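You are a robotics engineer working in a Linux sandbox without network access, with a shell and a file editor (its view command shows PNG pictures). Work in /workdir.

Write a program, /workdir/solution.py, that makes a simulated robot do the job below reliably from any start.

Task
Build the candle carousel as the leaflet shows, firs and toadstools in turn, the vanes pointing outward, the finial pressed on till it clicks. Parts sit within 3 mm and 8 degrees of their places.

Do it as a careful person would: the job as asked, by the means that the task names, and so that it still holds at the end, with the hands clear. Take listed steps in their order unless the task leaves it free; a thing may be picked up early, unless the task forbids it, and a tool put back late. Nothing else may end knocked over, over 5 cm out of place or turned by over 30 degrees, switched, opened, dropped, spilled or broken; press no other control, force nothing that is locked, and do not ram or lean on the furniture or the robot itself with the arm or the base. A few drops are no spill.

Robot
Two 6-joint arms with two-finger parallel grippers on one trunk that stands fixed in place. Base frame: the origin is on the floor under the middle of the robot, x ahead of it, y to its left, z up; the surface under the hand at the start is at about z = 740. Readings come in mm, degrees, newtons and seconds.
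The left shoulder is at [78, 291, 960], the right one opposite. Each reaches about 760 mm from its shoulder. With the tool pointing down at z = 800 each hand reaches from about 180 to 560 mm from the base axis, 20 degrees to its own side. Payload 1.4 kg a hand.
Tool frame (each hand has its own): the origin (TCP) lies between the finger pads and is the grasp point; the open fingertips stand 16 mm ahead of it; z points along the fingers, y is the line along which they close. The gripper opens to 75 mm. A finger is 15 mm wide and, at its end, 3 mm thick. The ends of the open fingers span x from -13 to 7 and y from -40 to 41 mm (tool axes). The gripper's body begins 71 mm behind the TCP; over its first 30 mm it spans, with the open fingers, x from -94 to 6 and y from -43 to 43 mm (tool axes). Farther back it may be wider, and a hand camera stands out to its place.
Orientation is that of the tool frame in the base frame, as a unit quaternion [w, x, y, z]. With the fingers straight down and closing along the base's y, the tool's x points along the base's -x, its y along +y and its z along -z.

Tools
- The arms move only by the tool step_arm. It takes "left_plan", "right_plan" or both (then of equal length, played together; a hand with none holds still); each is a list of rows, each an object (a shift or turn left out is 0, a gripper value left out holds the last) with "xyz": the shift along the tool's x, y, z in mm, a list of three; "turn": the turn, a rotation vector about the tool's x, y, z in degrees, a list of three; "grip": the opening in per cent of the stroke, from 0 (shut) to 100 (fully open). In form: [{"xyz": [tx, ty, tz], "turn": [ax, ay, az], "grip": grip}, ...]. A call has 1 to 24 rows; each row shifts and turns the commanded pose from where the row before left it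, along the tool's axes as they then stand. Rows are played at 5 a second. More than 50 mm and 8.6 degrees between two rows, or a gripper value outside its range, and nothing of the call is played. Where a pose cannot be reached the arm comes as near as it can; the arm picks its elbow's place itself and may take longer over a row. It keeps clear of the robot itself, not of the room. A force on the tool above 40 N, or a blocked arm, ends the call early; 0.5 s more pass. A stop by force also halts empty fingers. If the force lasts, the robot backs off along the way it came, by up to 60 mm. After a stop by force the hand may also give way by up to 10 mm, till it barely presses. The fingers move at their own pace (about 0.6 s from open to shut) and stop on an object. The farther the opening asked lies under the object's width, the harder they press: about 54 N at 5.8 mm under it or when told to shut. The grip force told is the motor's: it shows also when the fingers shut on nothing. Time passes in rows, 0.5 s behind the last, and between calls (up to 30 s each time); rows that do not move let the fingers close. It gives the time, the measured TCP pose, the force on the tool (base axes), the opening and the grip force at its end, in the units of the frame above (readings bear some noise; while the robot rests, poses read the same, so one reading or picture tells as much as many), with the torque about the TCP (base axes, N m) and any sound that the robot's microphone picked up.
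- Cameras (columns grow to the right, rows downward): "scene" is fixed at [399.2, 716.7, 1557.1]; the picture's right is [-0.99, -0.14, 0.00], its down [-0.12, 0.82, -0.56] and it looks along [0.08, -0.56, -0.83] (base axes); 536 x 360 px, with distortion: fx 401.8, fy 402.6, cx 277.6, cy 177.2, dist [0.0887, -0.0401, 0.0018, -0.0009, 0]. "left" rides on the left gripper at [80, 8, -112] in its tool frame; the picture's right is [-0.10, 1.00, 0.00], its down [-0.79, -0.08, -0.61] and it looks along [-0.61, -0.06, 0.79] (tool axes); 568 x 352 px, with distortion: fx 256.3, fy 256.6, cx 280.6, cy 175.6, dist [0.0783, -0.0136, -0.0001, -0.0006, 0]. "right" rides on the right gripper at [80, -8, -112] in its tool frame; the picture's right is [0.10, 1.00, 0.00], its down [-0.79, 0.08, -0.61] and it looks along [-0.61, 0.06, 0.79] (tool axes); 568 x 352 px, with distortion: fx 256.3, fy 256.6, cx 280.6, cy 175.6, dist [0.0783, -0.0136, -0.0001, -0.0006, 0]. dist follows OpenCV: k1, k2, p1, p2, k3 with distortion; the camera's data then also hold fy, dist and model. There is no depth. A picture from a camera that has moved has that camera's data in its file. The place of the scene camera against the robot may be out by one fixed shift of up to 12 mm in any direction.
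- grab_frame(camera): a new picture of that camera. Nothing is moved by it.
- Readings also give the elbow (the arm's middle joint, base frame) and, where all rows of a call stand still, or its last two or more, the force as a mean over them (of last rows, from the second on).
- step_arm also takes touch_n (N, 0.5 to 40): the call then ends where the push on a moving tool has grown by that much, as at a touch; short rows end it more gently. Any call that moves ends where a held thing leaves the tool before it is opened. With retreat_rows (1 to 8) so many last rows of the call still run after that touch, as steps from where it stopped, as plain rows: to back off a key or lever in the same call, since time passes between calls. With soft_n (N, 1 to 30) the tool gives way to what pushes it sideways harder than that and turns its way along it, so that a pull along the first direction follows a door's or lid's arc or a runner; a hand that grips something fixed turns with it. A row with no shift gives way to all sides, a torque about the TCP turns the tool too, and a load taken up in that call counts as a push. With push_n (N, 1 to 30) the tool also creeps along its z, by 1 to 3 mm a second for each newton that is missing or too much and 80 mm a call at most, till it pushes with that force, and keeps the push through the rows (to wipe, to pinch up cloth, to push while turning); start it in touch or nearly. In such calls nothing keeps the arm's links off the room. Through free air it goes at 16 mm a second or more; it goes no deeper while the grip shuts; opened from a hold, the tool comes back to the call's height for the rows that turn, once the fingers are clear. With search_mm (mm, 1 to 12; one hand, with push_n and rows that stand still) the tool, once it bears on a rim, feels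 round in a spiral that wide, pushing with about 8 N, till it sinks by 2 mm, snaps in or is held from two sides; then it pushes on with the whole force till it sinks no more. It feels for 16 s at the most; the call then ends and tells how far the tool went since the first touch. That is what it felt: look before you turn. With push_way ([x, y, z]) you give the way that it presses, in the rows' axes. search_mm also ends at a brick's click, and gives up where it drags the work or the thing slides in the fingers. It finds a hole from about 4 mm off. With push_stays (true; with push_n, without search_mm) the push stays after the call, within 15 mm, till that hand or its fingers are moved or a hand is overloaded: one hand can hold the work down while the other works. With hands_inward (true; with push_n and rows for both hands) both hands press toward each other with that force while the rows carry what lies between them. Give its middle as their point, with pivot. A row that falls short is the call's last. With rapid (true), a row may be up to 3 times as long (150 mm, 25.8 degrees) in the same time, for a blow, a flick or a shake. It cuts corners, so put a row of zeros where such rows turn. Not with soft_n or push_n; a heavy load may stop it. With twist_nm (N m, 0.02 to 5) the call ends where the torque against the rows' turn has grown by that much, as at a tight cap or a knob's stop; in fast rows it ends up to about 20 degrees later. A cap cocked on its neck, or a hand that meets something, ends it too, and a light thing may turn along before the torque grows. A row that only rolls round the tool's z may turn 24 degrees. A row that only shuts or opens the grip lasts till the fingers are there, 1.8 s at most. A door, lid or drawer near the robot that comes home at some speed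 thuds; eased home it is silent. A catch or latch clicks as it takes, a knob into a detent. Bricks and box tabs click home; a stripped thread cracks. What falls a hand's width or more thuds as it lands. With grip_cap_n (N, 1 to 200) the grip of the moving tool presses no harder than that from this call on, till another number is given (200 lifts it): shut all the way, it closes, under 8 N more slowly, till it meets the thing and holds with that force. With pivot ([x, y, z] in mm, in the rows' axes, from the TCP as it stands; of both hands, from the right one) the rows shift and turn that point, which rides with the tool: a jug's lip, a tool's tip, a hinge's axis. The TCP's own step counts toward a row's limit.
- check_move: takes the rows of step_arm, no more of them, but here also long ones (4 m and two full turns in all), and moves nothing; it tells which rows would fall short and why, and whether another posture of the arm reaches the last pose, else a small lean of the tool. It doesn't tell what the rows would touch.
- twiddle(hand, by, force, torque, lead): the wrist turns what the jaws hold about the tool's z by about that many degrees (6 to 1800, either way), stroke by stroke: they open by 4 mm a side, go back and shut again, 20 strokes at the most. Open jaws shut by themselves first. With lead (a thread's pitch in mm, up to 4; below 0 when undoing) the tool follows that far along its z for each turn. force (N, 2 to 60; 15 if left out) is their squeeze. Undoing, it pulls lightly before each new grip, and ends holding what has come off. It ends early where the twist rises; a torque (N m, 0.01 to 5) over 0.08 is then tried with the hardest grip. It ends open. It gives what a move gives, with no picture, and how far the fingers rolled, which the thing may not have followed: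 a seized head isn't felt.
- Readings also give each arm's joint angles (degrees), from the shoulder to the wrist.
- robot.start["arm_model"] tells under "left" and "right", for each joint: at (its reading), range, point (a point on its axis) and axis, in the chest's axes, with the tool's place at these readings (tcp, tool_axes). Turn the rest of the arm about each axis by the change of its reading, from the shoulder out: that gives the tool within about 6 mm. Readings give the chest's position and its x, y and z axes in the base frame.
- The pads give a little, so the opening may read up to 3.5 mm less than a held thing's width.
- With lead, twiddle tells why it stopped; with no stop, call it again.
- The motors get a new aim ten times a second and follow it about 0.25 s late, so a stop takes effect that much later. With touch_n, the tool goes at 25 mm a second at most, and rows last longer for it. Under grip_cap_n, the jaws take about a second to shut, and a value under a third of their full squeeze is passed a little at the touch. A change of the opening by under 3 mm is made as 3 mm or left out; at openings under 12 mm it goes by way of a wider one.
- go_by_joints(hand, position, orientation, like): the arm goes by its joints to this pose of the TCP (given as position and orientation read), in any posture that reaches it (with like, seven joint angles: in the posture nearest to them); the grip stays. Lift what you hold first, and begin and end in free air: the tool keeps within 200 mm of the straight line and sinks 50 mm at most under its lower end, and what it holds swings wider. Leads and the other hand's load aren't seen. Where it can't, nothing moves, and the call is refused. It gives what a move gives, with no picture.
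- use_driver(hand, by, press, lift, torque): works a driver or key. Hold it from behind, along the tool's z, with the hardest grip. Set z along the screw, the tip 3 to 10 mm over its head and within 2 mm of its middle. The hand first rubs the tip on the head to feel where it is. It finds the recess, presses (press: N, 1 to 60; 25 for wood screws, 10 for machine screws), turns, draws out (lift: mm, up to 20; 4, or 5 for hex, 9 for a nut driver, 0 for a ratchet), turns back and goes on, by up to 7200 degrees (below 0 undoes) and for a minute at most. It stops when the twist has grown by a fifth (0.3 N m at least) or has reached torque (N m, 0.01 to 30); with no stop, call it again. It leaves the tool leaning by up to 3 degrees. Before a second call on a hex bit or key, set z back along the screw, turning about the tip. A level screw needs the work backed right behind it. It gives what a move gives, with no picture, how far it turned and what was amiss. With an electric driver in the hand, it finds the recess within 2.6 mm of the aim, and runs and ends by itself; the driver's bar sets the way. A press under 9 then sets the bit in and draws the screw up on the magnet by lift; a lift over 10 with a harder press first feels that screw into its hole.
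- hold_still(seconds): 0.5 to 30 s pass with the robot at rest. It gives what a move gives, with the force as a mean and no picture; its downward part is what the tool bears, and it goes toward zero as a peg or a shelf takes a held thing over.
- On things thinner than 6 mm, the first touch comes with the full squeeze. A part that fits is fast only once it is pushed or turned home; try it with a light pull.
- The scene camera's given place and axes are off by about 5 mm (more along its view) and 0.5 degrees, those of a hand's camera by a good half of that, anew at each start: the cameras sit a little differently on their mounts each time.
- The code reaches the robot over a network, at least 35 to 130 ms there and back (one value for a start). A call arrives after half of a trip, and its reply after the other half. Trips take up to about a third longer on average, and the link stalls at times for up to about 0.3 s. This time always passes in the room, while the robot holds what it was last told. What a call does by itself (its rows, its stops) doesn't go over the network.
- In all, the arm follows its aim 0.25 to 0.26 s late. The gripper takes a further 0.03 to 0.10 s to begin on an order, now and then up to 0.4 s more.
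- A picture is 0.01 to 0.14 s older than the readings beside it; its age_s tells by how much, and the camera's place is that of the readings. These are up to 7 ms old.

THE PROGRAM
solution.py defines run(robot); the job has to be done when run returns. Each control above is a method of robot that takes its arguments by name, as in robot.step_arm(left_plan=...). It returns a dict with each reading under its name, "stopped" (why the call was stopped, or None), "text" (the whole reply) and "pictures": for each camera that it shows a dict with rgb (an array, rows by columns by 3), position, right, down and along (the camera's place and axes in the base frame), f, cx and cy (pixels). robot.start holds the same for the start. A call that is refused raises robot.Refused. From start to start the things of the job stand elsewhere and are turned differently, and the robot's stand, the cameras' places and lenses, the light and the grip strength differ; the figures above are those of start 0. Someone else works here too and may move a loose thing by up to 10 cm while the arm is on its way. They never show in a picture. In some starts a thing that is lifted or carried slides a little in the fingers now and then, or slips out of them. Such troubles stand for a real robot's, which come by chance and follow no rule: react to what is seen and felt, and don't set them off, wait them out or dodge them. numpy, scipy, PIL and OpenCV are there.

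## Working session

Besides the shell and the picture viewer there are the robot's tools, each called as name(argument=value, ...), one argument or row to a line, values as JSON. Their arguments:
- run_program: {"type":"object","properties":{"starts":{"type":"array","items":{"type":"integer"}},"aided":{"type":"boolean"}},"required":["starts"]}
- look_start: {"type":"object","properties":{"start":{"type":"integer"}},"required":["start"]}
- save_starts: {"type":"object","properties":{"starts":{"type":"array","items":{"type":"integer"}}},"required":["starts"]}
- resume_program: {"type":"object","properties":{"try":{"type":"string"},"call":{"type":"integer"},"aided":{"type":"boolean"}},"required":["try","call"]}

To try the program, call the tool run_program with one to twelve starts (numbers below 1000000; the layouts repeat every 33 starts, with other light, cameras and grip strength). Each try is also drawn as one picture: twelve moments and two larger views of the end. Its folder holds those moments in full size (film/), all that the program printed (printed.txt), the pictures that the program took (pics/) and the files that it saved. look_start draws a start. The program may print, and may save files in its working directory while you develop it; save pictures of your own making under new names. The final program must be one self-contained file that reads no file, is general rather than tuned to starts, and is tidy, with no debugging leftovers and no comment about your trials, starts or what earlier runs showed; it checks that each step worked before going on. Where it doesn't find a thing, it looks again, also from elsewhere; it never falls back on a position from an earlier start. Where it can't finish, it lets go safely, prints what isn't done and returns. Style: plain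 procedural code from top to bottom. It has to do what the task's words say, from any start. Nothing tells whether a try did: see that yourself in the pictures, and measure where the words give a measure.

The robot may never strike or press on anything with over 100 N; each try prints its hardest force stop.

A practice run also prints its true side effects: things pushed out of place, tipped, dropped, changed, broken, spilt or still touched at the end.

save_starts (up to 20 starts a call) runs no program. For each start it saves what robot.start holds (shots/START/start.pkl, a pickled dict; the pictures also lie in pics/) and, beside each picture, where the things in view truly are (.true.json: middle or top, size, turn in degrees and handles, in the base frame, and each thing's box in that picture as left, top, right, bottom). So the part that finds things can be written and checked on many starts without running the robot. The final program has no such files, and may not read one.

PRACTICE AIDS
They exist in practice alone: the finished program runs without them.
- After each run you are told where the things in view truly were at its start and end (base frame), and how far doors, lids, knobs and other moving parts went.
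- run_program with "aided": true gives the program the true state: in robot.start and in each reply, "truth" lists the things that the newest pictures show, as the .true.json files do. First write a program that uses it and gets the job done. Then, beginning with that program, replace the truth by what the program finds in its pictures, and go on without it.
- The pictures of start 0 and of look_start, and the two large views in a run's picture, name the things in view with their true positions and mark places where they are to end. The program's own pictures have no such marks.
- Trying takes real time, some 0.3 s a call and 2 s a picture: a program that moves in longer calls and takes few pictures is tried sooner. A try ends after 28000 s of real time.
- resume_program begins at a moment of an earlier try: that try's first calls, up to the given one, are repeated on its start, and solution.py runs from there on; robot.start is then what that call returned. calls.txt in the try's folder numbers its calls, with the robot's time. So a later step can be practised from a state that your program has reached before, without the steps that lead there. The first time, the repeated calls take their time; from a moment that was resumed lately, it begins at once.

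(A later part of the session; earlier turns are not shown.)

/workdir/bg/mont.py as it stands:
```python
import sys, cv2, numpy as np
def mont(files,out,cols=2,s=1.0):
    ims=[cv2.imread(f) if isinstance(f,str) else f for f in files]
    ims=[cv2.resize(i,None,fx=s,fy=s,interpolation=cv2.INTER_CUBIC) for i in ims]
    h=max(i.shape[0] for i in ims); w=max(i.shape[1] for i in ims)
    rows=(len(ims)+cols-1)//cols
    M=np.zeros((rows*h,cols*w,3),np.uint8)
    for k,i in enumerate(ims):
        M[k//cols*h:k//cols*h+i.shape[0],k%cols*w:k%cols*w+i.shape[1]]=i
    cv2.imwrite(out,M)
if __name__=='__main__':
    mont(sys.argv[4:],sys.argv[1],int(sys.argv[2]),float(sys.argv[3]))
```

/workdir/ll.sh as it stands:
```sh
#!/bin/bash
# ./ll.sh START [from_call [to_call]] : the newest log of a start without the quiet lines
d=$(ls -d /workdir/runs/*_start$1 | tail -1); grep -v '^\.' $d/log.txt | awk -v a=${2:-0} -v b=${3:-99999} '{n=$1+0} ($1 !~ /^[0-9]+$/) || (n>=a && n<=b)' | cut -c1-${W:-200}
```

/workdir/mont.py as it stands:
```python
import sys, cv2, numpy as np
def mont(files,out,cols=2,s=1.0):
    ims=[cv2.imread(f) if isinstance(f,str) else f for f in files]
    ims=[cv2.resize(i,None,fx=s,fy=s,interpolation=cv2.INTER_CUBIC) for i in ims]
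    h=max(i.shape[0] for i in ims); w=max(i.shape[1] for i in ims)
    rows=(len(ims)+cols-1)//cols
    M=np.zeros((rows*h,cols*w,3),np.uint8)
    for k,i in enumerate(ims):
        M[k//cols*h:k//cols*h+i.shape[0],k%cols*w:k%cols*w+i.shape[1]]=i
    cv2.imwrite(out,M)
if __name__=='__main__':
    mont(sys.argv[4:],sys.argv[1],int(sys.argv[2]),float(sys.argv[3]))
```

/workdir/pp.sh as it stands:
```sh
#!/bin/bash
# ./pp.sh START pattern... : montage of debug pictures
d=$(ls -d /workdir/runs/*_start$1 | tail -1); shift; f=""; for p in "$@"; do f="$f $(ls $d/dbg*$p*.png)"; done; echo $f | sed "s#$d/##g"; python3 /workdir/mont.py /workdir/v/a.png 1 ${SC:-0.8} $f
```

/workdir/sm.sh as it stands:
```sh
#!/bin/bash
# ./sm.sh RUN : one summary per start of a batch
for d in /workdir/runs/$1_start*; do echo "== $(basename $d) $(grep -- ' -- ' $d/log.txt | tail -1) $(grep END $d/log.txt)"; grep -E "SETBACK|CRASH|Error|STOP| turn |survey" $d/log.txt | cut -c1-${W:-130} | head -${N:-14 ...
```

run_program(
  starts=[198,199,202,203,204,205,207],
  aided=true,
)

```text
start 198: the program ran to its end; ended at 2124 s after 1072 calls; force stops 0; side effects: none; picture: runs/034_start198/film.png
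truly, at the start (base frame, mm): spindle turntable middle [552.0, 271.0, 824.0], turned 108.0 degrees; fir figure middle [421.0, 462.0, 776.0], turned 140.0 degrees; toadstool figure middle [285.0, 304.0, 769.0], turned 102.0 degrees; fir figure middle [281.0, 404.0, 776.0], turned -67.0 degrees; toadstool figure middle [235.0, 29.0, 769.0], turned 115.0 degrees; turned pillar middle [474.0, 419.0, 810.0], turned -90.0 degrees; turned pillar middle [474.0, 363.0, 810.0], turned -90.0 degrees; top beam middle [309.0, 460.0, 753.0], turned 3.0 degrees; small candle middle [274.0, 141.0, 780.0], turned -90.0 degrees; small candle middle [274.0, 91.0, 780.0], turned -90.0 degrees; small candle middle [274.0, 41.0, 780.0], turned -90.0 degrees; small candle middle [274.0, -9.0, 780.0], turned -90.0 degrees; fan hub middle [227.0, -124.0, 773.0], turned 18.0 degrees; fan vane middle [372.0, -89.0, 761.0], turned -127.0 degrees; fan vane middle [440.0, -134.0, 764.0], turned -90.0 degrees; fan vane middle [551.0, -80.0, 753.0], turned 174.0 degrees
truly, at the end (base frame, mm): spindle turntable middle [438.0, 66.0, 832.0], turned 61.0 degrees; fir figure middle [429.0, 98.0, 811.0], turned 39.0 degrees; toadstool figure middle [406.0, 57.0, 804.0], turned 55.0 degrees; fir figure middle [447.0, 34.0, 811.0], turned 173.0 degrees; toadstool figure middle [469.0, 75.0, 803.0], turned 75.0 degrees; turned pillar middle [438.0, -2.0, 814.0], turned -110.0 degrees; turned pillar middle [438.0, 134.0, 814.0], turned -130.0 degrees; top beam middle [438.0, 66.0, 866.0], turned -90.0 degrees; small candle middle [384.0, 120.0, 798.0], turned -110.0 degrees; small candle middle [384.0, 12.0, 798.0], turned -120.0 degrees; small candle middle [492.0, 13.0, 798.0], turned -119.0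 degrees; small candle middle [491.0, 120.0, 798.0], turned -60.0 degrees; fan hub middle [438.0, 66.0, 911.0], turned -29.0 degrees; fan vane middle [383.0, 96.0, 912.0], turned 151.0 degrees; fan vane middle [437.0, 129.0, 911.0], turned 91.0 degrees; fan vane middle [439.0, 3.0, 911.0], turned -89.0 degrees
Setback: the finial is not where it was
The carousel is built.

start 199: the program ran to its end; ended at 2922 s after 1507 calls; force stops 1, the hardest at 40 N; side effects: none; picture: runs/034_start199/film.png
truly, at the start (base frame, mm): spindle turntable middle [640.0, 201.0, 824.0], turned 153.0 degrees; fir figure middle [532.0, 383.0, 776.0], turned 39.0 degrees; toadstool figure middle [445.0, 295.0, 769.0], turned -173.0 degrees; fir figure middle [439.0, 227.0, 776.0], turned -123.0 degrees; toadstool figure middle [343.0, 240.0, 769.0], turned 91.0 degrees; turned pillar middle [574.0, 369.0, 810.0], turned -90.0 degrees; turned pillar middle [574.0, 313.0, 810.0], turned -90.0 degrees; top beam middle [389.0, 281.0, 753.0], turned -90.0 degrees; small candle middle [374.0, 91.0, 780.0], turned -90.0 degrees; small candle middle [374.0, 41.0, 780.0], turned -90.0 degrees; small candle middle [374.0, -9.0, 780.0], turned -90.0 degrees; small candle middle [374.0, -59.0, 780.0], turned -90.0 degrees; fan hub middle [305.0, -150.0, 766.0], turned 152.0 degrees; fan vane middle [474.0, -184.0, 764.0], turned -90.0 degrees; fan vane middle [540.0, -184.0, 764.0], turned -90.0 degrees; fan vane middle [663.0, -152.0, 750.0], turned 64.0 degrees
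truly, at the end (base frame, mm): spindle turntable middle [537.0, 16.0, 832.0], turned 119.0 degrees; fir figure middle [569.0, 7.0, 811.0], turned -40.0 degrees; toadstool figure middle [546.0, 48.0, 804.0], turned 108.0 degrees; fir figure middle [506.0, 25.0, 811.0], turned -159.0 degrees; toadstool figure middle [528.0, -15.0, 803.0], turned 44.0 degrees; turned pillar middle [538.0, -51.0, 814.0], turned -109.0 degrees; turned pillar middle [538.0, 85.0, 814.0], turned -109.0 degrees; top beam middle [538.0, 17.0, 867.0], turned 90.0 degrees; small candle middle [484.0, 70.0, 798.0], turned -101.0 degrees; small candle middle [484.0, -37.0, 798.0], turned -91.0 degrees; small candle middle [591.0, -37.0, 798.0], turned -41.0 degrees; small candle middle [591.0, 70.0, 798.0], turned -57.0 degrees; fan hub middle [537.0, 16.0, 911.0], turned 38.0 degrees; fan vane middle [587.0, 54.0, 912.0], turned 38.0 degrees; fan vane middle [529.0, 78.0, 912.0], turned 98.0 degrees; fan vane middle [479.0, 39.0, 911.0], turned 158.0 degrees
Setback: the right hand cannot reach its goal
Setback: the vane does not go home
Setback: the right hand did not get to its goal
Setback: the finial is not in the right hand
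Setback: the right hand was stopped on its way to the finial
Setback: the finial is not where it was

start 202: the program ran to its end; ended at 2715 s after 1396 calls; force stops 0; side effects: none; picture: runs/034_start202/film.png
truly, at the start (base frame, mm): spindle turntable middle [628.0, 204.0, 824.0], turned 37.0 degrees; fir figure middle [581.0, 439.0, 767.0], turned 135.0 degrees; toadstool figure middle [433.0, 315.0, 769.0], turned 118.0 degrees; fir figure middle [415.0, 471.0, 751.0], turned 39.0 degrees; toadstool figure middle [339.0, 143.0, 769.0], turned -147.0 degrees; turned pillar middle [574.0, 369.0, 810.0], turned -90.0 degrees; turned pillar middle [574.0, 313.0, 810.0], turned -90.0 degrees; top beam middle [389.0, 281.0, 753.0], turned -90.0 degrees; small candle middle [374.0, 91.0, 780.0], turned -90.0 degrees; small candle middle [374.0, 41.0, 780.0], turned -90.0 degrees; small candle middle [374.0, -9.0, 780.0], turned -90.0 degrees; small candle middle [374.0, -59.0, 780.0], turned -90.0 degrees; fan hub middle [325.0, -146.0, 773.0], turned -144.0 degrees; fan vane middle [474.0, -184.0, 764.0], turned -90.0 degrees; fan vane middle [540.0, -184.0, 764.0], turned -90.0 degrees; fan vane middle [633.0, -165.0, 757.0], turned 139.0 degrees
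truly, at the end (base frame, mm): spindle turntable middle [537.0, 16.0, 832.0], turned -14.0 degrees; fir figure middle [509.0, -1.0, 811.0], turned 137.0 degrees; toadstool figure middle [520.0, 44.0, 804.0], turned 55.0 degrees; fir figure middle [566.0, 33.0, 811.0], turned 92.0 degrees; toadstool figure middle [555.0, -13.0, 803.0], turned -165.0 degrees; turned pillar middle [538.0, -53.0, 814.0], turned -100.0 degrees; turned pillar middle [538.0, 84.0, 814.0], turned -110.0 degrees; top beam middle [538.0, 15.0, 866.0], turned 90.0 degrees; small candle middle [592.0, -38.0, 798.0], turned -60.0 degrees; small candle middle [592.0, 69.0, 798.0], turned -71.0 degrees; small candle middle [484.0, 69.0, 798.0], turned -89.0 degrees; small candle middle [484.0, -38.0, 798.0], turned -79.0 degrees; fan hub middle [537.0, 15.0, 911.0], turned -53.0 degrees; fan vane middle [600.0, 23.0, 911.0], turned 7.0 degrees; fan vane middle [576.0, -35.0, 911.0], turned -53.0 degrees; fan vane middle [562.0, 73.0, 911.0], turned 67.0 degrees
The carousel is built.

start 203: the program ran to its end; ended at 2985 s after 1462 calls; force stops 0; side effects: none; picture: runs/034_start203/film.png
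truly, at the start (base frame, mm): spindle turntable middle [624.0, 216.0, 824.0], turned -90.0 degrees; fir figure middle [538.0, 410.0, 776.0], turned 173.0 degrees; toadstool figure middle [582.0, 326.0, 769.0], turned -17.0 degrees; fir figure middle [492.0, 247.0, 776.0], turned 46.0 degrees; toadstool figure middle [377.0, 113.0, 769.0], turned 171.0 degrees; turned pillar middle [624.0, 369.0, 810.0], turned -90.0 degrees; turned pillar middle [624.0, 313.0, 810.0], turned -90.0 degrees; top beam middle [439.0, 281.0, 753.0], turned -90.0 degrees; small candle middle [424.0, 91.0, 780.0], turned -90.0 degrees; small candle middle [424.0, 41.0, 780.0], turned -90.0 degrees; small candle middle [424.0, -9.0, 780.0], turned -90.0 degrees; small candle middle [424.0, -59.0, 780.0], turned -90.0 degrees; fan hub middle [381.0, -165.0, 773.0], turned 117.0 degrees; fan vane middle [524.0, -184.0, 764.0], turned -90.0 degrees; fan vane middle [590.0, -184.0, 764.0], turned -90.0 degrees; fan vane middle [664.0, -144.0, 760.0], turned 31.0 degrees
truly, at the end (base frame, mm): spindle turntable middle [579.0, 12.0, 832.0], turned 154.0 degrees; fir figure middle [548.0, 1.0, 811.0], turned 118.0 degrees; toadstool figure middle [590.0, -19.0, 803.0], turned 135.0 degrees; fir figure middle [610.0, 23.0, 811.0], turned -44.0 degrees; toadstool figure middle [569.0, 43.0, 804.0], turned 50.0 degrees; turned pillar middle [581.0, 80.0, 814.0], turned -121.0 degrees; turned pillar middle [578.0, -56.0, 814.0], turned -101.0 degrees; top beam middle [580.0, 13.0, 866.0], turned -91.0 degrees; small candle middle [634.0, 64.0, 798.0], turned -131.0 degrees; small candle middle [527.0, 67.0, 798.0], turned -90.0 degrees; small candle middle [525.0, -40.0, 798.0], turned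 -100.0 degrees; small candle middle [632.0, -43.0, 798.0], turned -51.0 degrees; fan hub middle [579.0, 12.0, 911.0], turned 18.0 degrees; fan vane middle [591.0, 73.0, 912.0], turned 78.0 degrees; fan vane middle [532.0, 54.0, 911.0], turned 138.0 degrees; fan vane middle [626.0, -30.0, 911.0], turned -42.0 degrees
Setback: the left camera cannot see the place of the beam
Setback: the vane is not where it was
Setback: the vane is not where it was
Setback: the fingers did not close well on the vane
Setback: the vane is not where it was
Setback: the vane is not where it was
Setback: the vane is not where it was
Setback: the finial is not where it was
The carousel is built.

start 204: the program ran to its end; ended at 2628 s after 1323 calls; force stops 0; side effects: none; picture: runs/034_start204/film.png
truly, at the start (base frame, mm): spindle turntable middle [624.0, 221.0, 824.0], turned -21.0 degrees; fir figure middle [475.0, 423.0, 767.0], turned -126.0 degrees; toadstool figure middle [438.0, 288.0, 759.0], turned -98.0 degrees; fir figure middle [507.0, 320.0, 776.0], turned 170.0 degrees; toadstool figure middle [316.0, 320.0, 760.0], turned 37.0 degrees; turned pillar middle [574.0, 369.0, 810.0], turned -90.0 degrees; turned pillar middle [574.0, 313.0, 810.0], turned -90.0 degrees; top beam middle [367.0, 330.0, 753.0], turned 87.0 degrees; small candle middle [374.0, 91.0, 780.0], turned -90.0 degrees; small candle middle [374.0, 41.0, 780.0], turned -90.0 degrees; small candle middle [374.0, -9.0, 780.0], turned -90.0 degrees; small candle middle [374.0, -59.0, 780.0], turned -90.0 degrees; fan hub middle [347.0, -176.0, 773.0], turned 47.0 degrees; fan vane middle [493.0, -199.0, 759.0], turned -86.0 degrees; fan vane middle [540.0, -184.0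, 764.0], turned -90.0 degrees; fan vane middle [606.0, -184.0, 764.0], turned -90.0 degrees
truly, at the end (base frame, mm): spindle turntable middle [538.0, 16.0, 832.0], turned -9.0 degrees; fir figure middle [564.0, 36.0, 811.0], turned 166.0 degrees; toadstool figure middle [518.0, 42.0, 803.0], turned 40.0 degrees; fir figure middle [511.0, -4.0, 811.0], turned -171.0 degrees; toadstool figure middle [557.0, -11.0, 804.0], turned 38.0 degrees; turned pillar middle [538.0, -53.0, 814.0], turned -109.0 degrees; turned pillar middle [538.0, 83.0, 814.0], turned -119.0 degrees; top beam middle [538.0, 15.0, 866.0], turned -90.0 degrees; small candle middle [484.0, 69.0, 798.0], turned -90.0 degrees; small candle middle [484.0, -38.0, 798.0], turned -93.0 degrees; small candle middle [591.0, -38.0, 798.0], turned -45.0 degrees; small candle middle [592.0, 69.0, 798.0], turned -59.0 degrees; fan hub middle [537.0, 16.0, 911.0], turned 111.0 degrees; fan vane middle [515.0, 75.0, 911.0], turned 110.0 degrees; fan vane middle [559.0, -43.0, 912.0], turned -70.0 degrees; fan vane middle [497.0, -32.0, 911.0], turned -130.0 degrees
Setback: the right hand did not get to its goal
Setback: the vane is not in the right hand
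The carousel is built.

start 205: the program ran to its end; ended at 2227 s after 1136 calls; force stops 0; side effects: none; picture: runs/034_start205/film.png
truly, at the start (base frame, mm): spindle turntable middle [474.0, 366.0, 824.0], turned -90.0 degrees; fir figure middle [336.0, 506.0, 776.0], turned -64.0 degrees; toadstool figure middle [331.0, 443.0, 769.0], turned 77.0 degrees; fir figure middle [410.0, 485.0, 776.0], turned -1.0 degrees; toadstool figure middle [562.0, 436.0, 760.0], turned -30.0 degrees; turned pillar middle [474.0, 519.0, 810.0], turned -90.0 degrees; turned pillar middle [474.0, 463.0, 810.0], turned -90.0 degrees; top beam middle [289.0, 431.0, 753.0], turned -90.0 degrees; small candle middle [274.0, 241.0, 780.0], turned -90.0 degrees; small candle middle [274.0, 191.0, 780.0], turned -90.0 degrees; small candle middle [274.0, 141.0, 780.0], turned -90.0 degrees; small candle middle [274.0, 91.0, 780.0], turned -90.0 degrees; fan hub middle [251.0, 16.0, 773.0], turned 51.0 degrees; fan vane middle [374.0, -34.0, 764.0], turned -90.0 degrees; fan vane middle [467.0, 6.0, 759.0], turned 74.0 degrees; fan vane middle [552.0, -30.0, 750.0], turned 124.0 degrees
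truly, at the end (base frame, mm): spindle turntable middle [437.0, 166.0, 832.0], turned -112.0 degrees; fir figure middle [450.0, 136.0, 811.0], turned -126.0 degrees; toadstool figure middle [407.0, 154.0, 804.0], turned 32.0 degrees; fir figure middle [425.0, 196.0, 811.0], turned -80.0 degrees; turned pillar middle [437.0, 98.0, 814.0], turned -131.0 degrees; turned pillar middle [438.0, 234.0, 814.0], turned -129.0 degrees; top beam middle [438.0, 166.0, 866.0], turned -90.0 degrees; small candle middle [384.0, 113.0, 798.0], turned -112.0 degrees; small candle middle [491.0, 220.0, 798.0], turned -70.0 degrees; small candle middle [491.0, 112.0, 798.0], turned -71.0 degrees; small candle middle [384.0, 220.0, 798.0], turned -101.0 degrees; fan hub middle [437.0, 167.0, 911.0], turned 102.0 degrees; fan vane middle [497.0, 148.0, 911.0], turned -18.0 degrees; fan vane middle [377.0, 186.0, 911.0], turned 162.0 degrees; fan vane middle [424.0, 228.0, 910.0], turned 102.0 degrees; fan vane middle [391.0, 124.0, 912.0], turned -138.0 degrees
The carousel is built.

start 207: the program ran to its end; ended at 2463 s after 1256 calls; force stops 2, the hardest at 40 N; side effects: none; picture: runs/034_start207/film.png
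truly, at the start (base frame, mm): spindle turntable middle [583.0, 312.0, 824.0], turned -65.0 degrees; fir figure middle [459.0, 465.0, 776.0], turned -144.0 degrees; toadstool figure middle [373.0, 402.0, 769.0], turned 2.0 degrees; fir figure middle [443.0, 394.0, 776.0], turned 129.0 degrees; toadstool figure middle [296.0, 308.0, 769.0], turned 46.0 degrees; turned pillar middle [524.0, 469.0, 810.0], turned -90.0 degrees; turned pillar middle [524.0, 413.0, 810.0], turned -90.0 degrees; top beam middle [339.0, 381.0, 753.0], turned -90.0 degrees; small candle middle [324.0, 191.0, 780.0], turned -90.0 degrees; small candle middle [324.0, 141.0, 780.0], turned -90.0 degrees; small candle middle [324.0, 91.0, 780.0], turned -90.0 degrees; small candle middle [324.0, 41.0, 780.0], turned -90.0 degrees; fan hub middle [334.0, -74.0, 773.0], turned -90.0 degrees; fan vane middle [424.0, -84.0, 764.0], turned -90.0 degrees; fan vane middle [286.0, 32.0, 759.0], turned -97.0 degrees; fan vane middle [548.0, -105.0, 759.0], turned -124.0 degrees
truly, at the end (base frame, mm): spindle turntable middle [487.0, 116.0, 832.0], turned -110.0 degrees; fir figure middle [473.0, 146.0, 811.0], turned 149.0 degrees; toadstool figure middle [517.0, 130.0, 804.0], turned -31.0 degrees; fir figure middle [501.0, 86.0, 811.0], turned 56.0 degrees; toadstool figure middle [458.0, 102.0, 803.0], turned -11.0 degrees; turned pillar middle [487.0, 49.0, 814.0], turned -120.0 degrees; turned pillar middle [487.0, 185.0, 814.0], turned -120.0 degrees; top beam middle [487.0, 116.0, 866.0], turned 90.0 degrees; small candle middle [434.0, 63.0, 798.0], turned -109.0 degrees; small candle middle [434.0, 170.0, 798.0], turned -100.0 degrees; fan hub middle [487.0, 116.0, 911.0], turned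 -51.0 degrees; fan vane middle [464.0, 58.0, 911.0], turned -111.0 degrees; fan vane middle [448.0, 165.0, 911.0], turned 129.0 degrees; fan vane middle [527.0, 67.0, 911.0], turned -51.0 degrees; fan vane middle [549.0, 126.0, 912.0], turned 9.0 degrees; fan vane middle [510.0, 175.0, 911.0], turned 69.0 degrees
Setback: the fir was stopped over its place
Setback: the left hand did not get to its goal
The carousel is built.
```

```bash
cd /workdir; ./sm.sh 034
```

```text
== 034_start198  1051 -- 1471s cpu298 462MB 20 seated  1072 END 1494s
 57 survey 26 [] [('fir', (0.56))]
 716 turn hub -60 left 40 [0.8 -4.4 42.8] 29.999999999999993
 735 turn hub -60 left 36 [1.5 0.3 43.9] 9.999999999999975
 983 SETBACK the finial is not where it was
== 034_start199  1455 -- 1891s cpu371 358MB 19 seated  1507 END 1930s
 58 survey 26 [] []
 909 SETBACK the right hand cannot reach its goal
 952 SETBACK the vane does not go home
 1122 turn hub -60.0 left 5 [-3.4 2.9 42.8] 29.999999999999993
 1219 turn hub -60.0 right 6 [-3. -8.1 49. ] 60.00000000000002
 1353 STOP right stopped in row 22 (right hand): the held thing left the tool; the commanded pose is now the measured one ['heard:
 1354 SETBACK the right hand did not get to its goal
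 1366 SETBACK the finial is not in the right hand
 1406 STOP right stopped in row 24 (right hand): the force on the tool passed its limit at 40 N (the readings are from after the s
 1407 SETBACK the right hand was stopped on its way to the finial
 1429 SETBACK the finial is not where it was
 1507 CRASH Traceback (most recent call last):
 DEBUG('survey', len(views), [k for k in COUNTS if missing(job, k)], [(p.kind, round(p.match, 2)) for p in job.parts if p.match < 
AttributeError: 'Bag' object has no attribute 'match'
== 034_start202  1375 -- 1787s cpu290 387MB 20 seated  1396 END 1807s
 56 survey 26 [] []
 219 turn turntable -60 right 35 [-0.5 -1.4 69.3] 50.00000000000001
 1211 turn hub 60.0 left 5 [3.2 3.8 52.7] 29.999999999999993
== 034_start203  1441 -- 2084s cpu533 379MB 20 seated  1462 END 2101s
 56 survey 26 [] []
 210 turn turntable 60.0 right 4 [-1.5 -0.3 69.3] 50.00000000000001
 273 turn turntable -60.0 right 4 [-1.5 0. 69.3] 50.0
 294 turn turntable -60.0 left 3 [-1.5 0.3 69.3] 50.00000000000001
 717 SETBACK the left camera cannot see the place of the beam
 979 SETBACK the vane is not where it was
 990 SETBACK the vane is not where it was
 1114 SETBACK the fingers did not close well on the vane
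 1126 SETBACK the vane is not where it was
 1138 SETBACK the vane is not where it was
 1228 turn hub -60.0 left 6 [-6.6 -3.8 50.4] 50.0
 1245 turn hub -60.0 left 6 [-0. -7.7 50.4] 50.0
 1268 SETBACK the vane is not where it was
 1365 SETBACK the finial is not where it was
== 034_start204  1302 -- 1665s cpu260 422MB 20 seated  1323 END 1689s
 57 survey 26 [] [('fir', (0.56))]
 846 STOP right stopped in row 4 (right hand): the held thing left the tool; the commanded pose is now the measured one ['stopped 
 847 SETBACK the right hand did not get to its goal
 848 SETBACK the vane is not in the right hand
 1153 turn hub 30 right 25 [3.2 -3.8 52.7] 29.999999999999993
== 034_start205  1114 -- 1476s cpu239 368MB 20 seated  1136 END 1497s
 57 survey 26 [] []
== 034_start207  1235 -- 1663s cpu300 497MB 20 seated  1256 END 1688s
 56 survey 26 [] [('fir', (0.56)), ('vane', (0.55)), ('fir', (0.55))]
 263 STOP left stopped in row 10 (left hand): the force on the tool passed its limit at 40 N (the readings are from after the stop
 266 SETBACK the fir was stopped over its place
 267 STOP left stopped in row 2 (left hand): the force on the tool passed its limit at 40 N (the readings are from after the stop)
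 268 SETBACK the left hand did not get to its goal
 269 turn turntable -30 right 28 [1.5 -0. 69.3] 50.0
```

```bash
cd /workdir; W=210 ./ll.sh 199 1300 1510 | grep -v -E " look " ; grep FINAL runs/034_start198/log.txt | cut -c14-70 | tr '\n' ';'
```

```text
 1307 line_up [-2.4 1.9 8.9] [0. -2.1 0.7] [0.9 0.1 -0.3] [0.8 0.3 0.1] [-1. -1.9 -1.8] [0.2 1.4 -0.4] [0.5 -0.5 0.3]
 1310 entry [0.2 -0.1 -6.4] [2.2 -1.7 1.4]
 1314 pushed 3 [-0.2 0.2 -0.3 0.6 0.7 0.5] [1.5 -2.3 0.4] False [-51. 40. -13. 41. 26. 88.]
 1319 left vane 0.71 392 [-0.5 0.1 0.5 2.5 1.9 -0.3] [([0.69, -0.45, 137.65, 0.83, 0.35, -82.15])]
 1319 -- 1696s cpu285 358MB 19 seated
 1324 hole 1.42 124.0 54.0 56.0
 1326 hole 1.69 75.0 72.0 105.0
 1328 hole 1.78 81.0 62.0 99.0
 1331 hole 1.35 167.0 33.0 13.0
 1333 hole 1.09 103.0 42.0 77.0
 1333 fetch finial right 5 2.0 44 at[4.13 -4.92 17.26] w24 tilt40 [-95. -420. 3.] 0
 1337 before finial 0.75 48 True [0.1 -0.1 -0.1 0. 0. 0.1]
 1346 reached finial 0.7 [-0.2 0.7 -0.3]
 1349 hold finial [(0.75)] 35 21.9 0 [-2.7 -0.1 -3.7 -0. -2.3 0. ]
 1349 -- 1725s cpu292 358MB 19 seated
 1350 hold finial [(0.79)] 36 21.9 0 [0.5 -0.1 -0.8 -0. -0.3 0.1]
 1351 hole 2.27 85.0 31.0 97.0
 1351 deliver finial right inf None (64, 'at[-6.43 4.92 15.47] w24 tilt54')
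 1353 STOP right stopped in row 22 (right hand): the held thing left the tool; the commanded pose is now the measured one ['heard: thud', 'stopped in row 22 (right hand): the held thing left the tool; the comma
 1354 SETBACK the right hand did not get to its goal
 1354 -- 1736s cpu297 358MB 19 seated
 1363 spin turntable 157.5 [0.2 0.22 0.6 0.61] 0.22
 1365 review 4 can 0.90/70 can 0.85/16 >> 0.88/37 can 0.83/66 can 0.81/85 pil 0.69/189 pil 0.69/124 toa 0.71/141 toa 0.74/66 fir 0.72/62 fir 0.68/234 van 0.73/498 van 0.73/438 van 0.68/198 van 0.76/594 van 0.67
 1365 -- 1747s cpu300 358MB 19 seated
 1366 hold finial [(0.03)] 41 0.0 22 [0.1 -0.3 0.1 -0. 0.6 -0.1]
 1366 SETBACK the finial is not in the right hand
 1366 -- 1748s cpu301 358MB 19 seated
 1384 review 8 can 0.93/103 can 0.91/114 can 0.87/173 can 0.89/169 pil 0.77/334 pil 0.74/358 toa 0.78/304 toa 0.81/181 fir 0.79/226 fir 0.73/431 van 0.74/682 van 0.75/1070 van 0.69/700 van 0.75/1129 van 0.74/96
 1384 -- 1763s cpu304 358MB 19 seated
 1393 -- 1769s cpu305 358MB 19 seated
 1395 hole 2.03 117.0 31.0 63.0
 1395 fetch finial right 10 45.0 66 at[-0.87 -4.92 0.94] w24 tilt150 [20. -77. 27.] 113
 1398 before finial 0.84 42 True [0.2 -0. 0.7 0.3 -0.2 0.8]
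 1406 STOP right stopped in row 24 (right hand): the force on the tool passed its limit at 40 N (the readings are from after the stop); the commanded pose is now the measured one ['stopped in row 24 (right hand
 1407 SETBACK the right hand was stopped on its way to the finial
 1407 -- 1817s cpu331 358MB 19 seated
 1426 review 8 can 0.93/62 can 0.92/138 can 0.86/231 can 0.86/228 pil 0.74/338 pil 0.71/316 toa 0.75/284 toa 0.78/193 fir 0.80/123 fir 0.72/449 van 0.75/617 van 0.75/1019 van 0.69/517 van 0.75/1002 van 0.73/800
 1426 -- 1833s cpu335 358MB 19 seated
 1426 fetch finial right 12 46.0 139 at[-1.93 -7.73 3.56] w24 tilt127 [21. -77. 28.] 112
 1429 before finial 0.31 56 True [-0. 1.5 1.9 0.3 2.5 1.3]
 1429 SETBACK the finial is not where it was
 1429 -- 1866s cpu361 358MB 19 seated
 1447 review 8 can 0.89/93 can 0.89/124 can 0.86/144 can 0.86/160 pil 0.76/319 pil 0.69/279 toa 0.77/246 toa 0.81/160 fir 0.74/75 fir 0.73/419 van 0.73/689 van 0.75/1145 van 0.67/620 van 0.74/1081 van 0.71/931 
 1447 -- 1880s cpu365 358MB 19 seated
 1455 -- 1891s cpu371 358MB 19 seated
 1507 CRASH Traceback (most recent call last):
 File "/workdir/harness.py", line 70, in main
 else: lib.run(R)
 ~~~~~~~^^^
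 File "/workdir/lib.py", line 2869, in run
 build(job)
 ~~~~~^^^^^
 File "/workdir/lib.py", line 2837, in build
 advance(job, still_due(job, step))
 ~~~~~~~^^^^^^^^^^^^^^^^^^^^^^^^^^^
 File "/workdir/lib.py", line 2815, in advance
 search(job)
 ~~~~~~^^^^^
 File "/workdir/lib.py", line 1583, in search
 DEBUG('survey', len(views), [k for k in COUNTS if missing(job, k)], [(p.kind, round(p.match, 2)) for p in job.parts if p.match < .58]) #DEV
 ^^^^^^^
AttributeError: 'Bag' object has no attribute 'match'

 1507 END 1930s
fan hub r 0.4 z 162.0 tilt 0;fan vane r 62.3 z 163.0 tilt 3;fan vane r 62.8 z 162.0 tilt 3;fan vane r 63.3 z 162.0 tilt 3;fir figure r 32.9 z 62.0 tilt 0;fir figure r 33.6 z 62.0 tilt 0;small candle r 76.4 z 49.0 tilt 0;small candle r 76.0 z 49.0 tilt 0;small candle r 75.7 z 49.0 tilt 0;small candle r 76.0 z 49.0 tilt 0;spindle turntable r 0.4 z 83.0 tilt 0;toadstool figure r 33.1 z 55.0 tilt 0;toadstool figure r 32.5 z 54.0 tilt 0;top beam r 0.4 z 117.0 tilt 0;turned pillar r 68.3 z 65.0 tilt 0;turned pillar r 67.8 z 65.0 tilt 0;
```

```bash
cd /workdir; cat src/g_find.py | sed -n 150,364p
```

```text
        poses, gaps = poses[gaps > -6], gaps[gaps > -6]
        if not len(poses):
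            return []
        scores = rate(views, body, poses, samples) - 0.04 * grounded * ramp(abs(gaps), 2, 8)
        poses = poses[np.argsort(-scores)[:keep]]
        if size:
            steps = RANDOM.normal(size=(9, len(poses), 6)) * size * np.repeat([1 + slack / 8, 6 * (kind != 'finial')], 3)
            poses = np.r_[poses, nudged(poses, steps, key.point).reshape(-1, 4, 4)]
    distinct = []
    for pose in poses:
        if all(difference(kind, pose, known) > 7 for known in distinct):
            distinct.append(pose)
    return distinct[:3]


def difference(kind, a, b):
    """How far apart two poses of a part are, in mm, leaving out turns that don't change its form."""
    points = dict(vane=[(0, 0, 0), (70, 0, 20)], beam=[(-80, 0, 4.5), (80, 0, 4.5)], finial=[(0, 0, BALL)])
    points = np.array(points.get(kind, [(0, 0, 0), 2 * SHAPES[kind].middle * UP]), float)
    return min(norm(apply(a, points) - apply(b, points[::way])).max() for way in ((1, -1) if kind == 'beam' else (1,)))


def views_of(job, views, place, most, own=None):
    """The nearest views that have a place in sight."""
    def sees(view):
        seen = apply(inv(world(view.camera)), place + ring(10, 4, 6))
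        bodies = [*view.blockers, *[body for body in scene(job) if body is not own]]
        return (seen[:, 2].min() > 30 and in_picture(view, project(view, seen)).all()
                and in_sight(eye(view), place + ring(10, 4, 6), bodies).sum() > 1)

    return sorted(filter(sees, views), key=lambda view: norm(eye(view) - place))[:most]


def new_part(kind, T):
    return node(T, shape=SHAPES[kind], kind=kind, steady=False, seat=None, hole_seen=False, studied=False)


def refine(job, part, views, doubt, widths):
    """Fits a part to views. Returns how well it matches them, leaving out the worst view of every three."""
    bodies = [body for body in scene(job) if body is not part] + [part]
    lines = fit([(view, part) for view in views], [loose(part, doubt, MARKS[part.kind].point)], bodies, widths)[0]
    return agreement(sorted(lines, key=lambda line: line.match.mean())[len(lines) // 3:])[0]


def levelled(kind, pose):
    """The nearest upright pose of a part, with its mark in the same place."""
    way = unit(np.cross(pose[:3, 2], UP))
    return nudged(pose, np.r_[0, 0, 0, way * angle(pose[:3, 2], UP)], MARKS[kind].point)


def is_possible(job, part):
    """Whether a part is on the table, and inside other things by no more than its peg."""
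    points = apply(part.T, part.shape.skin[::1 + len(part.shape.skin) // 200])
    inside = (points[:, 2] < floor_height(points) - 2) | (job.leaflet.query(points)[0] < 12)
    for body in scene(job):
        local, planes = apply(inv(world(body)), points), body.shape.planes
        inside |= (planes[..., :3] @ local.T + planes[..., 3:]).max(1).min(0) < 0.5
    return inside.mean() < (0.3 if part.kind in HOMES else 0.15) and on_table(apply(part.T, part.shape.middle))


def best_at(job, views, kind, place, slack):
    """The part of a kind that best explains the views of a place, or None."""
    views, best = views_of(job, views, place, 6), None
    poses = likely_poses(views[:5], kind, place, slack) if len(views) > 1 else []
    for pose in poses + [pose @ FLIPPED_VANE for pose in poses[:2] if kind == 'vane']:
        part = new_part(kind, pose)
        part.match = refine(job, part, views, spread(4, 0.01 if kind == 'finial' else 8), (4, 2.5, 1.5))
        if (best is None or part.match > best.match) and is_possible(job, part):
            best = part
    if best is None:
        return None
    if kind == 'beam' and best.T[2, 2] < 0:
        best.T = best.T @ FLIPPED_BEAM
    if angle(best.T[:3, 2], UP) < 22:
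        upright = new_part(kind, levelled(kind, best.T))
        upright.match = refine(job, upright, views, spread(3, (0.1, 0.1, 3)), (2.5, 1.5))
        lies_flat = kind == 'beam' and upright.match > SURE and abs(ground_gap(upright.shape, upright.T)) < 1.5
        best = upright if lies_flat or upright.match > best.match - 0.025 else best
    return best


def ground_map(job, views, points, value):
    """The mean of a value that the views' pixels have at points, where no known thing is in the way."""
    total, weight = np.zeros(points.shape[:2]), np.full(points.shape[:2], 0.5)
    for view in views:
        seen = apply(inv(world(view.camera)), points)
        uv = project(view, seen)
        free = np.float32(~mask_of(view, view.blockers + scene(job), 5) & ~view.covered)
        trust = sample(free, uv) * in_picture(view, uv) * (seen[..., 2] > 30) / (1 + (norm(seen) / 500) ** 8)
        total, weight = total + trust * sample(np.float32(value(view)), uv), weight + trust
    return total / weight


def ground_points(xs, ys, height):
    points = np.dstack([*np.meshgrid(xs, ys), np.zeros((len(ys), len(xs)))])
    return points + (floor_height(points) + height)[..., None] * UP


def leftovers(job, views):
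    """The places where the views show edges that no known thing explains, the plainest first."""
    points = ground_points(np.arange(-260, 220, 4), np.arange(-520, 521, 4), 8)
    score = ground_map(job, views, points, lambda view: ramp(1.0 * ridge_maps(view).max(0), 50, 150))
    clear = job.leaflet.query(points)[0] > 20
    score, places = cv2.GaussianBlur(score * clear * on_table(points), (0, 0), 2.5), []
    while len(places) < 16 and score.max() > 0.1:
        places.append(points.reshape(-1, 3)[score.argmax()])
        score[norm(points - places[-1]) < 45] = 0
    return places


def find_leaflet(job, views):
    """Finds the foot of the leaflet, where the bare table ends, and puts its leaning face on that."""
    points = ground_points(np.arange(135, 360, 3), np.arange(-390, 391, 10), 0)
    pale = ground_map(job, views, points, lambda view: view.likeness[PALE] / 255) > 0.4
    feet = points[np.arange(len(points)), pale.argmax(1)][pale.any(1)]
    if len(feet) > 10:
        pairs = feet[RANDOM.integers(len(feet), size=(200, 2))]
        ways = unit(pairs[:, 1] - pairs[:, 0] + 1e-3 * Y)
        on_line = norm(np.cross(feet - pairs[:, :1], ways[:, None])) < 5
        feet, back = feet[on_line[on_line.sum(1).argmax()]], np.cross(ways[on_line.sum(1).argmax()], UP)
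        ends = feet.mean(0) + np.outer((-1, 1), unit(feet[-1] - feet[0])) * max(210, 420 - norm(feet[-1] - feet[0]) / 2)
        job.leaflet = leaflet_on(ends, back * np.sign(back[0]))
        job.feet = feet  #DEV


def is_taken(job, place):
    return any(gap_to(body.shape, apply(inv(world(body)), place[None])) < 1 for body in scene(job))


def missing(job, kind):
    return COUNTS[kind] - sum(part.kind == kind for part in job.parts)


def accept(job, part):
    """Adds a part that was found, unless all of its kind are known or its place is taken."""
    taken = [p for p in job.parts if p.kind == part.kind and difference(p.kind, world(p), part.T) < 16]
    if missing(job, part.kind) and not taken and is_possible(job, part):
        job.parts.append(part)


def search_places(job, views, kind, places, slack):
    """Adds the parts of a kind that the views plainly show near the places. Returns those that they may show."""
    doubtful = []
    for place in places:
        if missing(job, kind) and (slack > 10 or not is_taken(job, place)):
            part = best_at(job, views, kind, place, slack)
            FOUND(kind, place, part)  #DEV
            if part is not None and part.match > SURE:
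                accept(job, part)
            elif part is not None and part.match > LIKELY:
                doubtful.append(part)
    return doubtful


def find_threaded_beam(job, views):
    """Finds a beam that hangs on the spindle."""
    views = views_of(job, views, 45 * X + 105 * UP, 3) + views_of(job, views, -45 * X + 105 * UP, 3)
    if len(views) > 1 and missing(job, 'beam') and seated(job, 'turntable'):
        for view in views:
            view.covered = mask_of(view, view.blockers)
        heights, spins, tilts = RANDOM.uniform((60, 0, -12), (140, 180, 12), (4000, 3)).T
        for pose in narrowed(views, 'beam', frame(np.outer(heights, UP)) @ spin(spins) @ spin(tilts, Y), 4, False):
            part = new_part('beam', pose)
            part.match = refine(job, part, views, spread(2, 5), (4, 2.5, 1.5))
            if part.match > SURE and norm(part.T[:2, 3]) < 8:
                accept(job, part)


def find_parts(job, views):
    """Finds the parts that aren't known yet: on seats, in racks, by their marks, and last by any edges left over.

    Returns the finds that it is less sure of, the best first.
    """
    find_seated(job, views)
    find_threaded_beam(job, views)
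    for kind, homes in HOMES.items():
        for home in homes[:len(homes) * bool(missing(job, kind))]:
            part = new_part(kind, home)
            near = views_of(job, views, apply(home, MARKS[kind].point), 6)
            part.match = refine(job, part, near, spread(1.5, 1), (3, 1.5))
            if part.match > LIKELY and not is_taken(job, apply(part.T, MARKS[kind].point)):
                job.parts.append(part)
    doubtful = []
    for by_mark in (True, False):
        for kind in ('candle', 'toadstool', 'fir', 'finial', 'vane', 'turntable', 'hub', 'beam', 'pillar'):
            if missing(job, kind):
                for view in views:
                    view.covered = explained(job, view)
                places = anchors(job, views, MARKS[kind])[:14] if by_mark else leftovers(job, views)
                doubtful += search_places(job, views, kind, places, MARKS[kind].slack if by_mark else 30)
    return sorted(doubtful, key=lambda part: -part.match)


def search(job):
    """Looks for the parts that aren't known: round the place where one was lost, or else all over the table."""
    if job.last_seen is not None:
        place, job.last_seen = job.last_seen, None
        views = look_round(job, place)
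        if len(views) > 1:
            find_parts(job, views)
        return
    views = []
    for hand in job.hands:
        if other(job, hand).sightings:
            rest(job, other(job, hand))
        views += [] if hand.sightings else find_kit(job, hand)
        views += survey(job, hand, 25 * bool(job.surveys))
    for view in views:
        view.covered = explained(job, view)
    if not job.surveys:
        find_leaflet(job, views)
    job.surveys += 1
    for part in find_parts(job, views):
        accept(job, part)
    DEBUG('survey', len(views), [k for k in COUNTS if missing(job, k)], [(p.kind, round(p.match, 2)) for p in job.parts if p.match < .58])  #DEV
```

```bash
cd /workdir; W=210 ./ll.sh 204 820 870 | grep -v -E " look " ; echo; W=210 ./ll.sh 207 235 300 | grep -v -E " look "; grep -E "^26[0-9] " runs/034_start207/texts.txt | cut -c1-330
```

```text
 822 left vane 0.7 353 [-0.3 0.2 0.5 0.3 2.8 -0.3] [([0.39, -1.05, 137.63, 2.34, 2.14, -103.1 ])]
 822 -- 1081s cpu178 422MB 14 seated
 822 fetch vane right 8 12.0 139 at[60.61 -3.35 27.28] w36.0 tilt27 [-63. -320. 15.] 0
 826 before vane 0.84 192 True [-0.3 0.3 0.3 1.6 -0.3 1.1]
 841 reached vane 0 [0.2 0.4 -2.2]
 844 hold vane [(0.71)] 202 34.5 0 [0.6 -0.1 1.2 -0.5 0.7 0.4]
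 844 -- 1102s cpu183 422MB 14 seated
 845 hold vane [(0.71)] 201 34.5 0 [-0.1 -0. 0.3 -0.2 -0.2 -0.1]
 845 deliver vane right 3.8 None None
 846 STOP right stopped in row 4 (right hand): the held thing left the tool; the commanded pose is now the measured one ['stopped in row 4 (right hand): the held thing left the tool; the commanded pose is now t
 847 SETBACK the right hand did not get to its goal
 847 -- 1104s cpu183 422MB 14 seated
 848 hold vane [(0.23)] 62 0.0 35 [-0.6 1. 0.2 -0.4 -0.5 0. ]
 848 SETBACK the vane is not in the right hand
 848 -- 1104s cpu183 422MB 14 seated
 856 -- 1110s cpu184 422MB 14 seated
 856 fetch vane right 9 11.0 148 at[67.5 -4.06 28.77] w36.0 tilt38 [69. -201. 14.] 0
 860 before vane 0.76 166 True [-0.6 0.5 0.5 2.2 1. 1.7]
 866 reached vane 0.9 [-1.3 -0. -0.2]
 869 hold vane [(0.22)] 144 34.5 2 [-1.5 -0.4 -0.8 2.1 1.8 -2.1]
 869 find_held [(0.21), (0.59), (0.6), (0.6), (0.6), (0.59), (0.59), (0.35), (0.61)] 0.78 0 [-2.3 0.4 1.3 0.3 15.4 -0.9]
 869 -- 1123s cpu188 422MB 14 seated
 870 hold vane [(0.78)] 116 34.5 0 [0. 0. -0. 0.1 -0. -0.2]
 870 deliver vane right 1.2 None None

 235 reached fir 0.9 [-0.6 -0.3 0.6]
 238 hold fir [(0.6)] 99 22.9 1 [0.1 -0.5 -1.3 -1.6 -0.8 0. ]
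 238 -- 448s cpu118 497MB 4 seated
 239 hold fir [(0.63)] 97 22.9 1 [0.2 -0. -0.4 -0.2 -0. 0. ]
 239 deliver fir left 2.4 None None
 243 hold fir [(0.6), (0.41)] 148 22.9 1 [-0.9 -0.1 1.4 -0.4 0.5 -0. ]
 243 find_held [(0.49), (0.45), (0.19)] 0.54 1 [-0.9 -0.1 1.4 -0.4 0.6 -0. ]
 243 hold fir [(0.6), (0.42)] 151 22.9 1 [0. 0. -0. -0.1 -0. 0. ]
 243 find_held [(0.49), (0.19), (0.45)] 0.54 0 [0. 0. -0.1 -0.2 -0. 0.1]
 246 hold fir [(0.58), (0.51)] 146 22.9 0 [-0. 0. 0.1 -0. 0.1 0. ]
 250 hold fir [(0.62), (0.53)] 140 22.9 0 [-0. -0. -0. 0.1 -0.2 0. ]
 253 hold fir [(0.6), (0.5)] 143 22.9 0 [0.1 0. -0.1 -0. -0.2 0. ]
 257 hold fir [(0.58), (0.55)] 144 22.9 0 [-0.1 -0. 0.1 -0. 0.1 -0. ]
 261 hold fir [(0.57), (0.4)] 161 22.9 0 [0. -0. 0.1 0. 0.2 0. ]
 261 find_held [(0.46), (0.42), (0.21), (0.09)] 0.5 1 [-0. -0. 0.1 0.1 0.4 0.1]
 263 STOP left stopped in row 10 (left hand): the force on the tool passed its limit at 40 N (the readings are from after the stop); the commanded pose is now the measured one ['stopped in row 10 (left hand): t
 266 SETBACK the fir was stopped over its place
 266 -- 487s cpu123 497MB 4 seated
 267 STOP left stopped in row 2 (left hand): the force on the tool passed its limit at 40 N (the readings are from after the stop); the commanded pose is now the measured one ['stopped in row 2 (left hand): the
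 268 SETBACK the left hand did not get to its goal
 268 -- 488s cpu123 497MB 4 seated
 269 hold fir [(0.57)] 103 22.9 0 [0.1 0.1 -0.2 -0.4 -0. 0. ]
 269 deliver fir left inf 28.3 None
 269 turn turntable -30 right 28 [1.5 -0. 69.3] 50.0
 279 reached turntable 0.9 [-0.3 -1.5 -0. ]
 287 -- 511s cpu125 497MB 4 seated
 288 hold fir [(0.56)] 99 22.9 0 [0.2 -0. -0.3 0.3 -0.4 0. ]
 288 deliver fir left 2.9 None None
 296 hold fir [(0.69), (0.66)] 139 22.9 0 [-0.2 -0. 0.2 -0.3 0.5 -0. ]
 296 hold fir [(0.7), (0.66)] 142 22.9 0 [0. 0. -0. -0. 0. 0.1]
262 step_arm ('left_plan', 3) 533.5 22.9 45.5 [-7.8, 3.5, -2.0] [-1.9, -1.2, -0.2] []
263 step_arm ('left_plan', 24) 535.9 22.9 45.5 [3.4, -0.1, 1.8] [0.5, 0.3, -0.2] ['stopped in row 10 (left hand): the force on the tool passed its limit at 40 N (the readings are from after the stop); the commanded pose is now the measured one']
264 go_by_joints 536.7 22.9 45.5 [-4.1, 1.4, 0.2] [0.7, 0.2, 0.0] []
265 step_arm ('left_plan', 6) 538.5 22.9 45.5 [-22.2, 8.2, -2.1] [-0.4, 0.1, 0.3] []
267 step_arm ('left_plan', 23) 539.8 22.9 45.5 [7.0, -2.9, -0.9] [0.0, 0.2, -0.4] ['stopped in row 2 (left hand): the force on the tool passed its limit at 40 N (the readings are from after the stop); the commanded pose is now the measured one']
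268 go_by_joints 540.6 22.9 45.5 [2.7, -0.5, 0.4] [-0.3, 0.6, 0.2] []
```

```bash
cd /workdir; SC=0.8 ./pp.sh 199 1349_took 1351 1395 1429_gone
```

```text
dbg1349_took.png dbg1395_lying.png dbg1429_gone.pngls: cannot access '/workdir/runs/034_start199/dbg*1351*.png': No such file or directory
```

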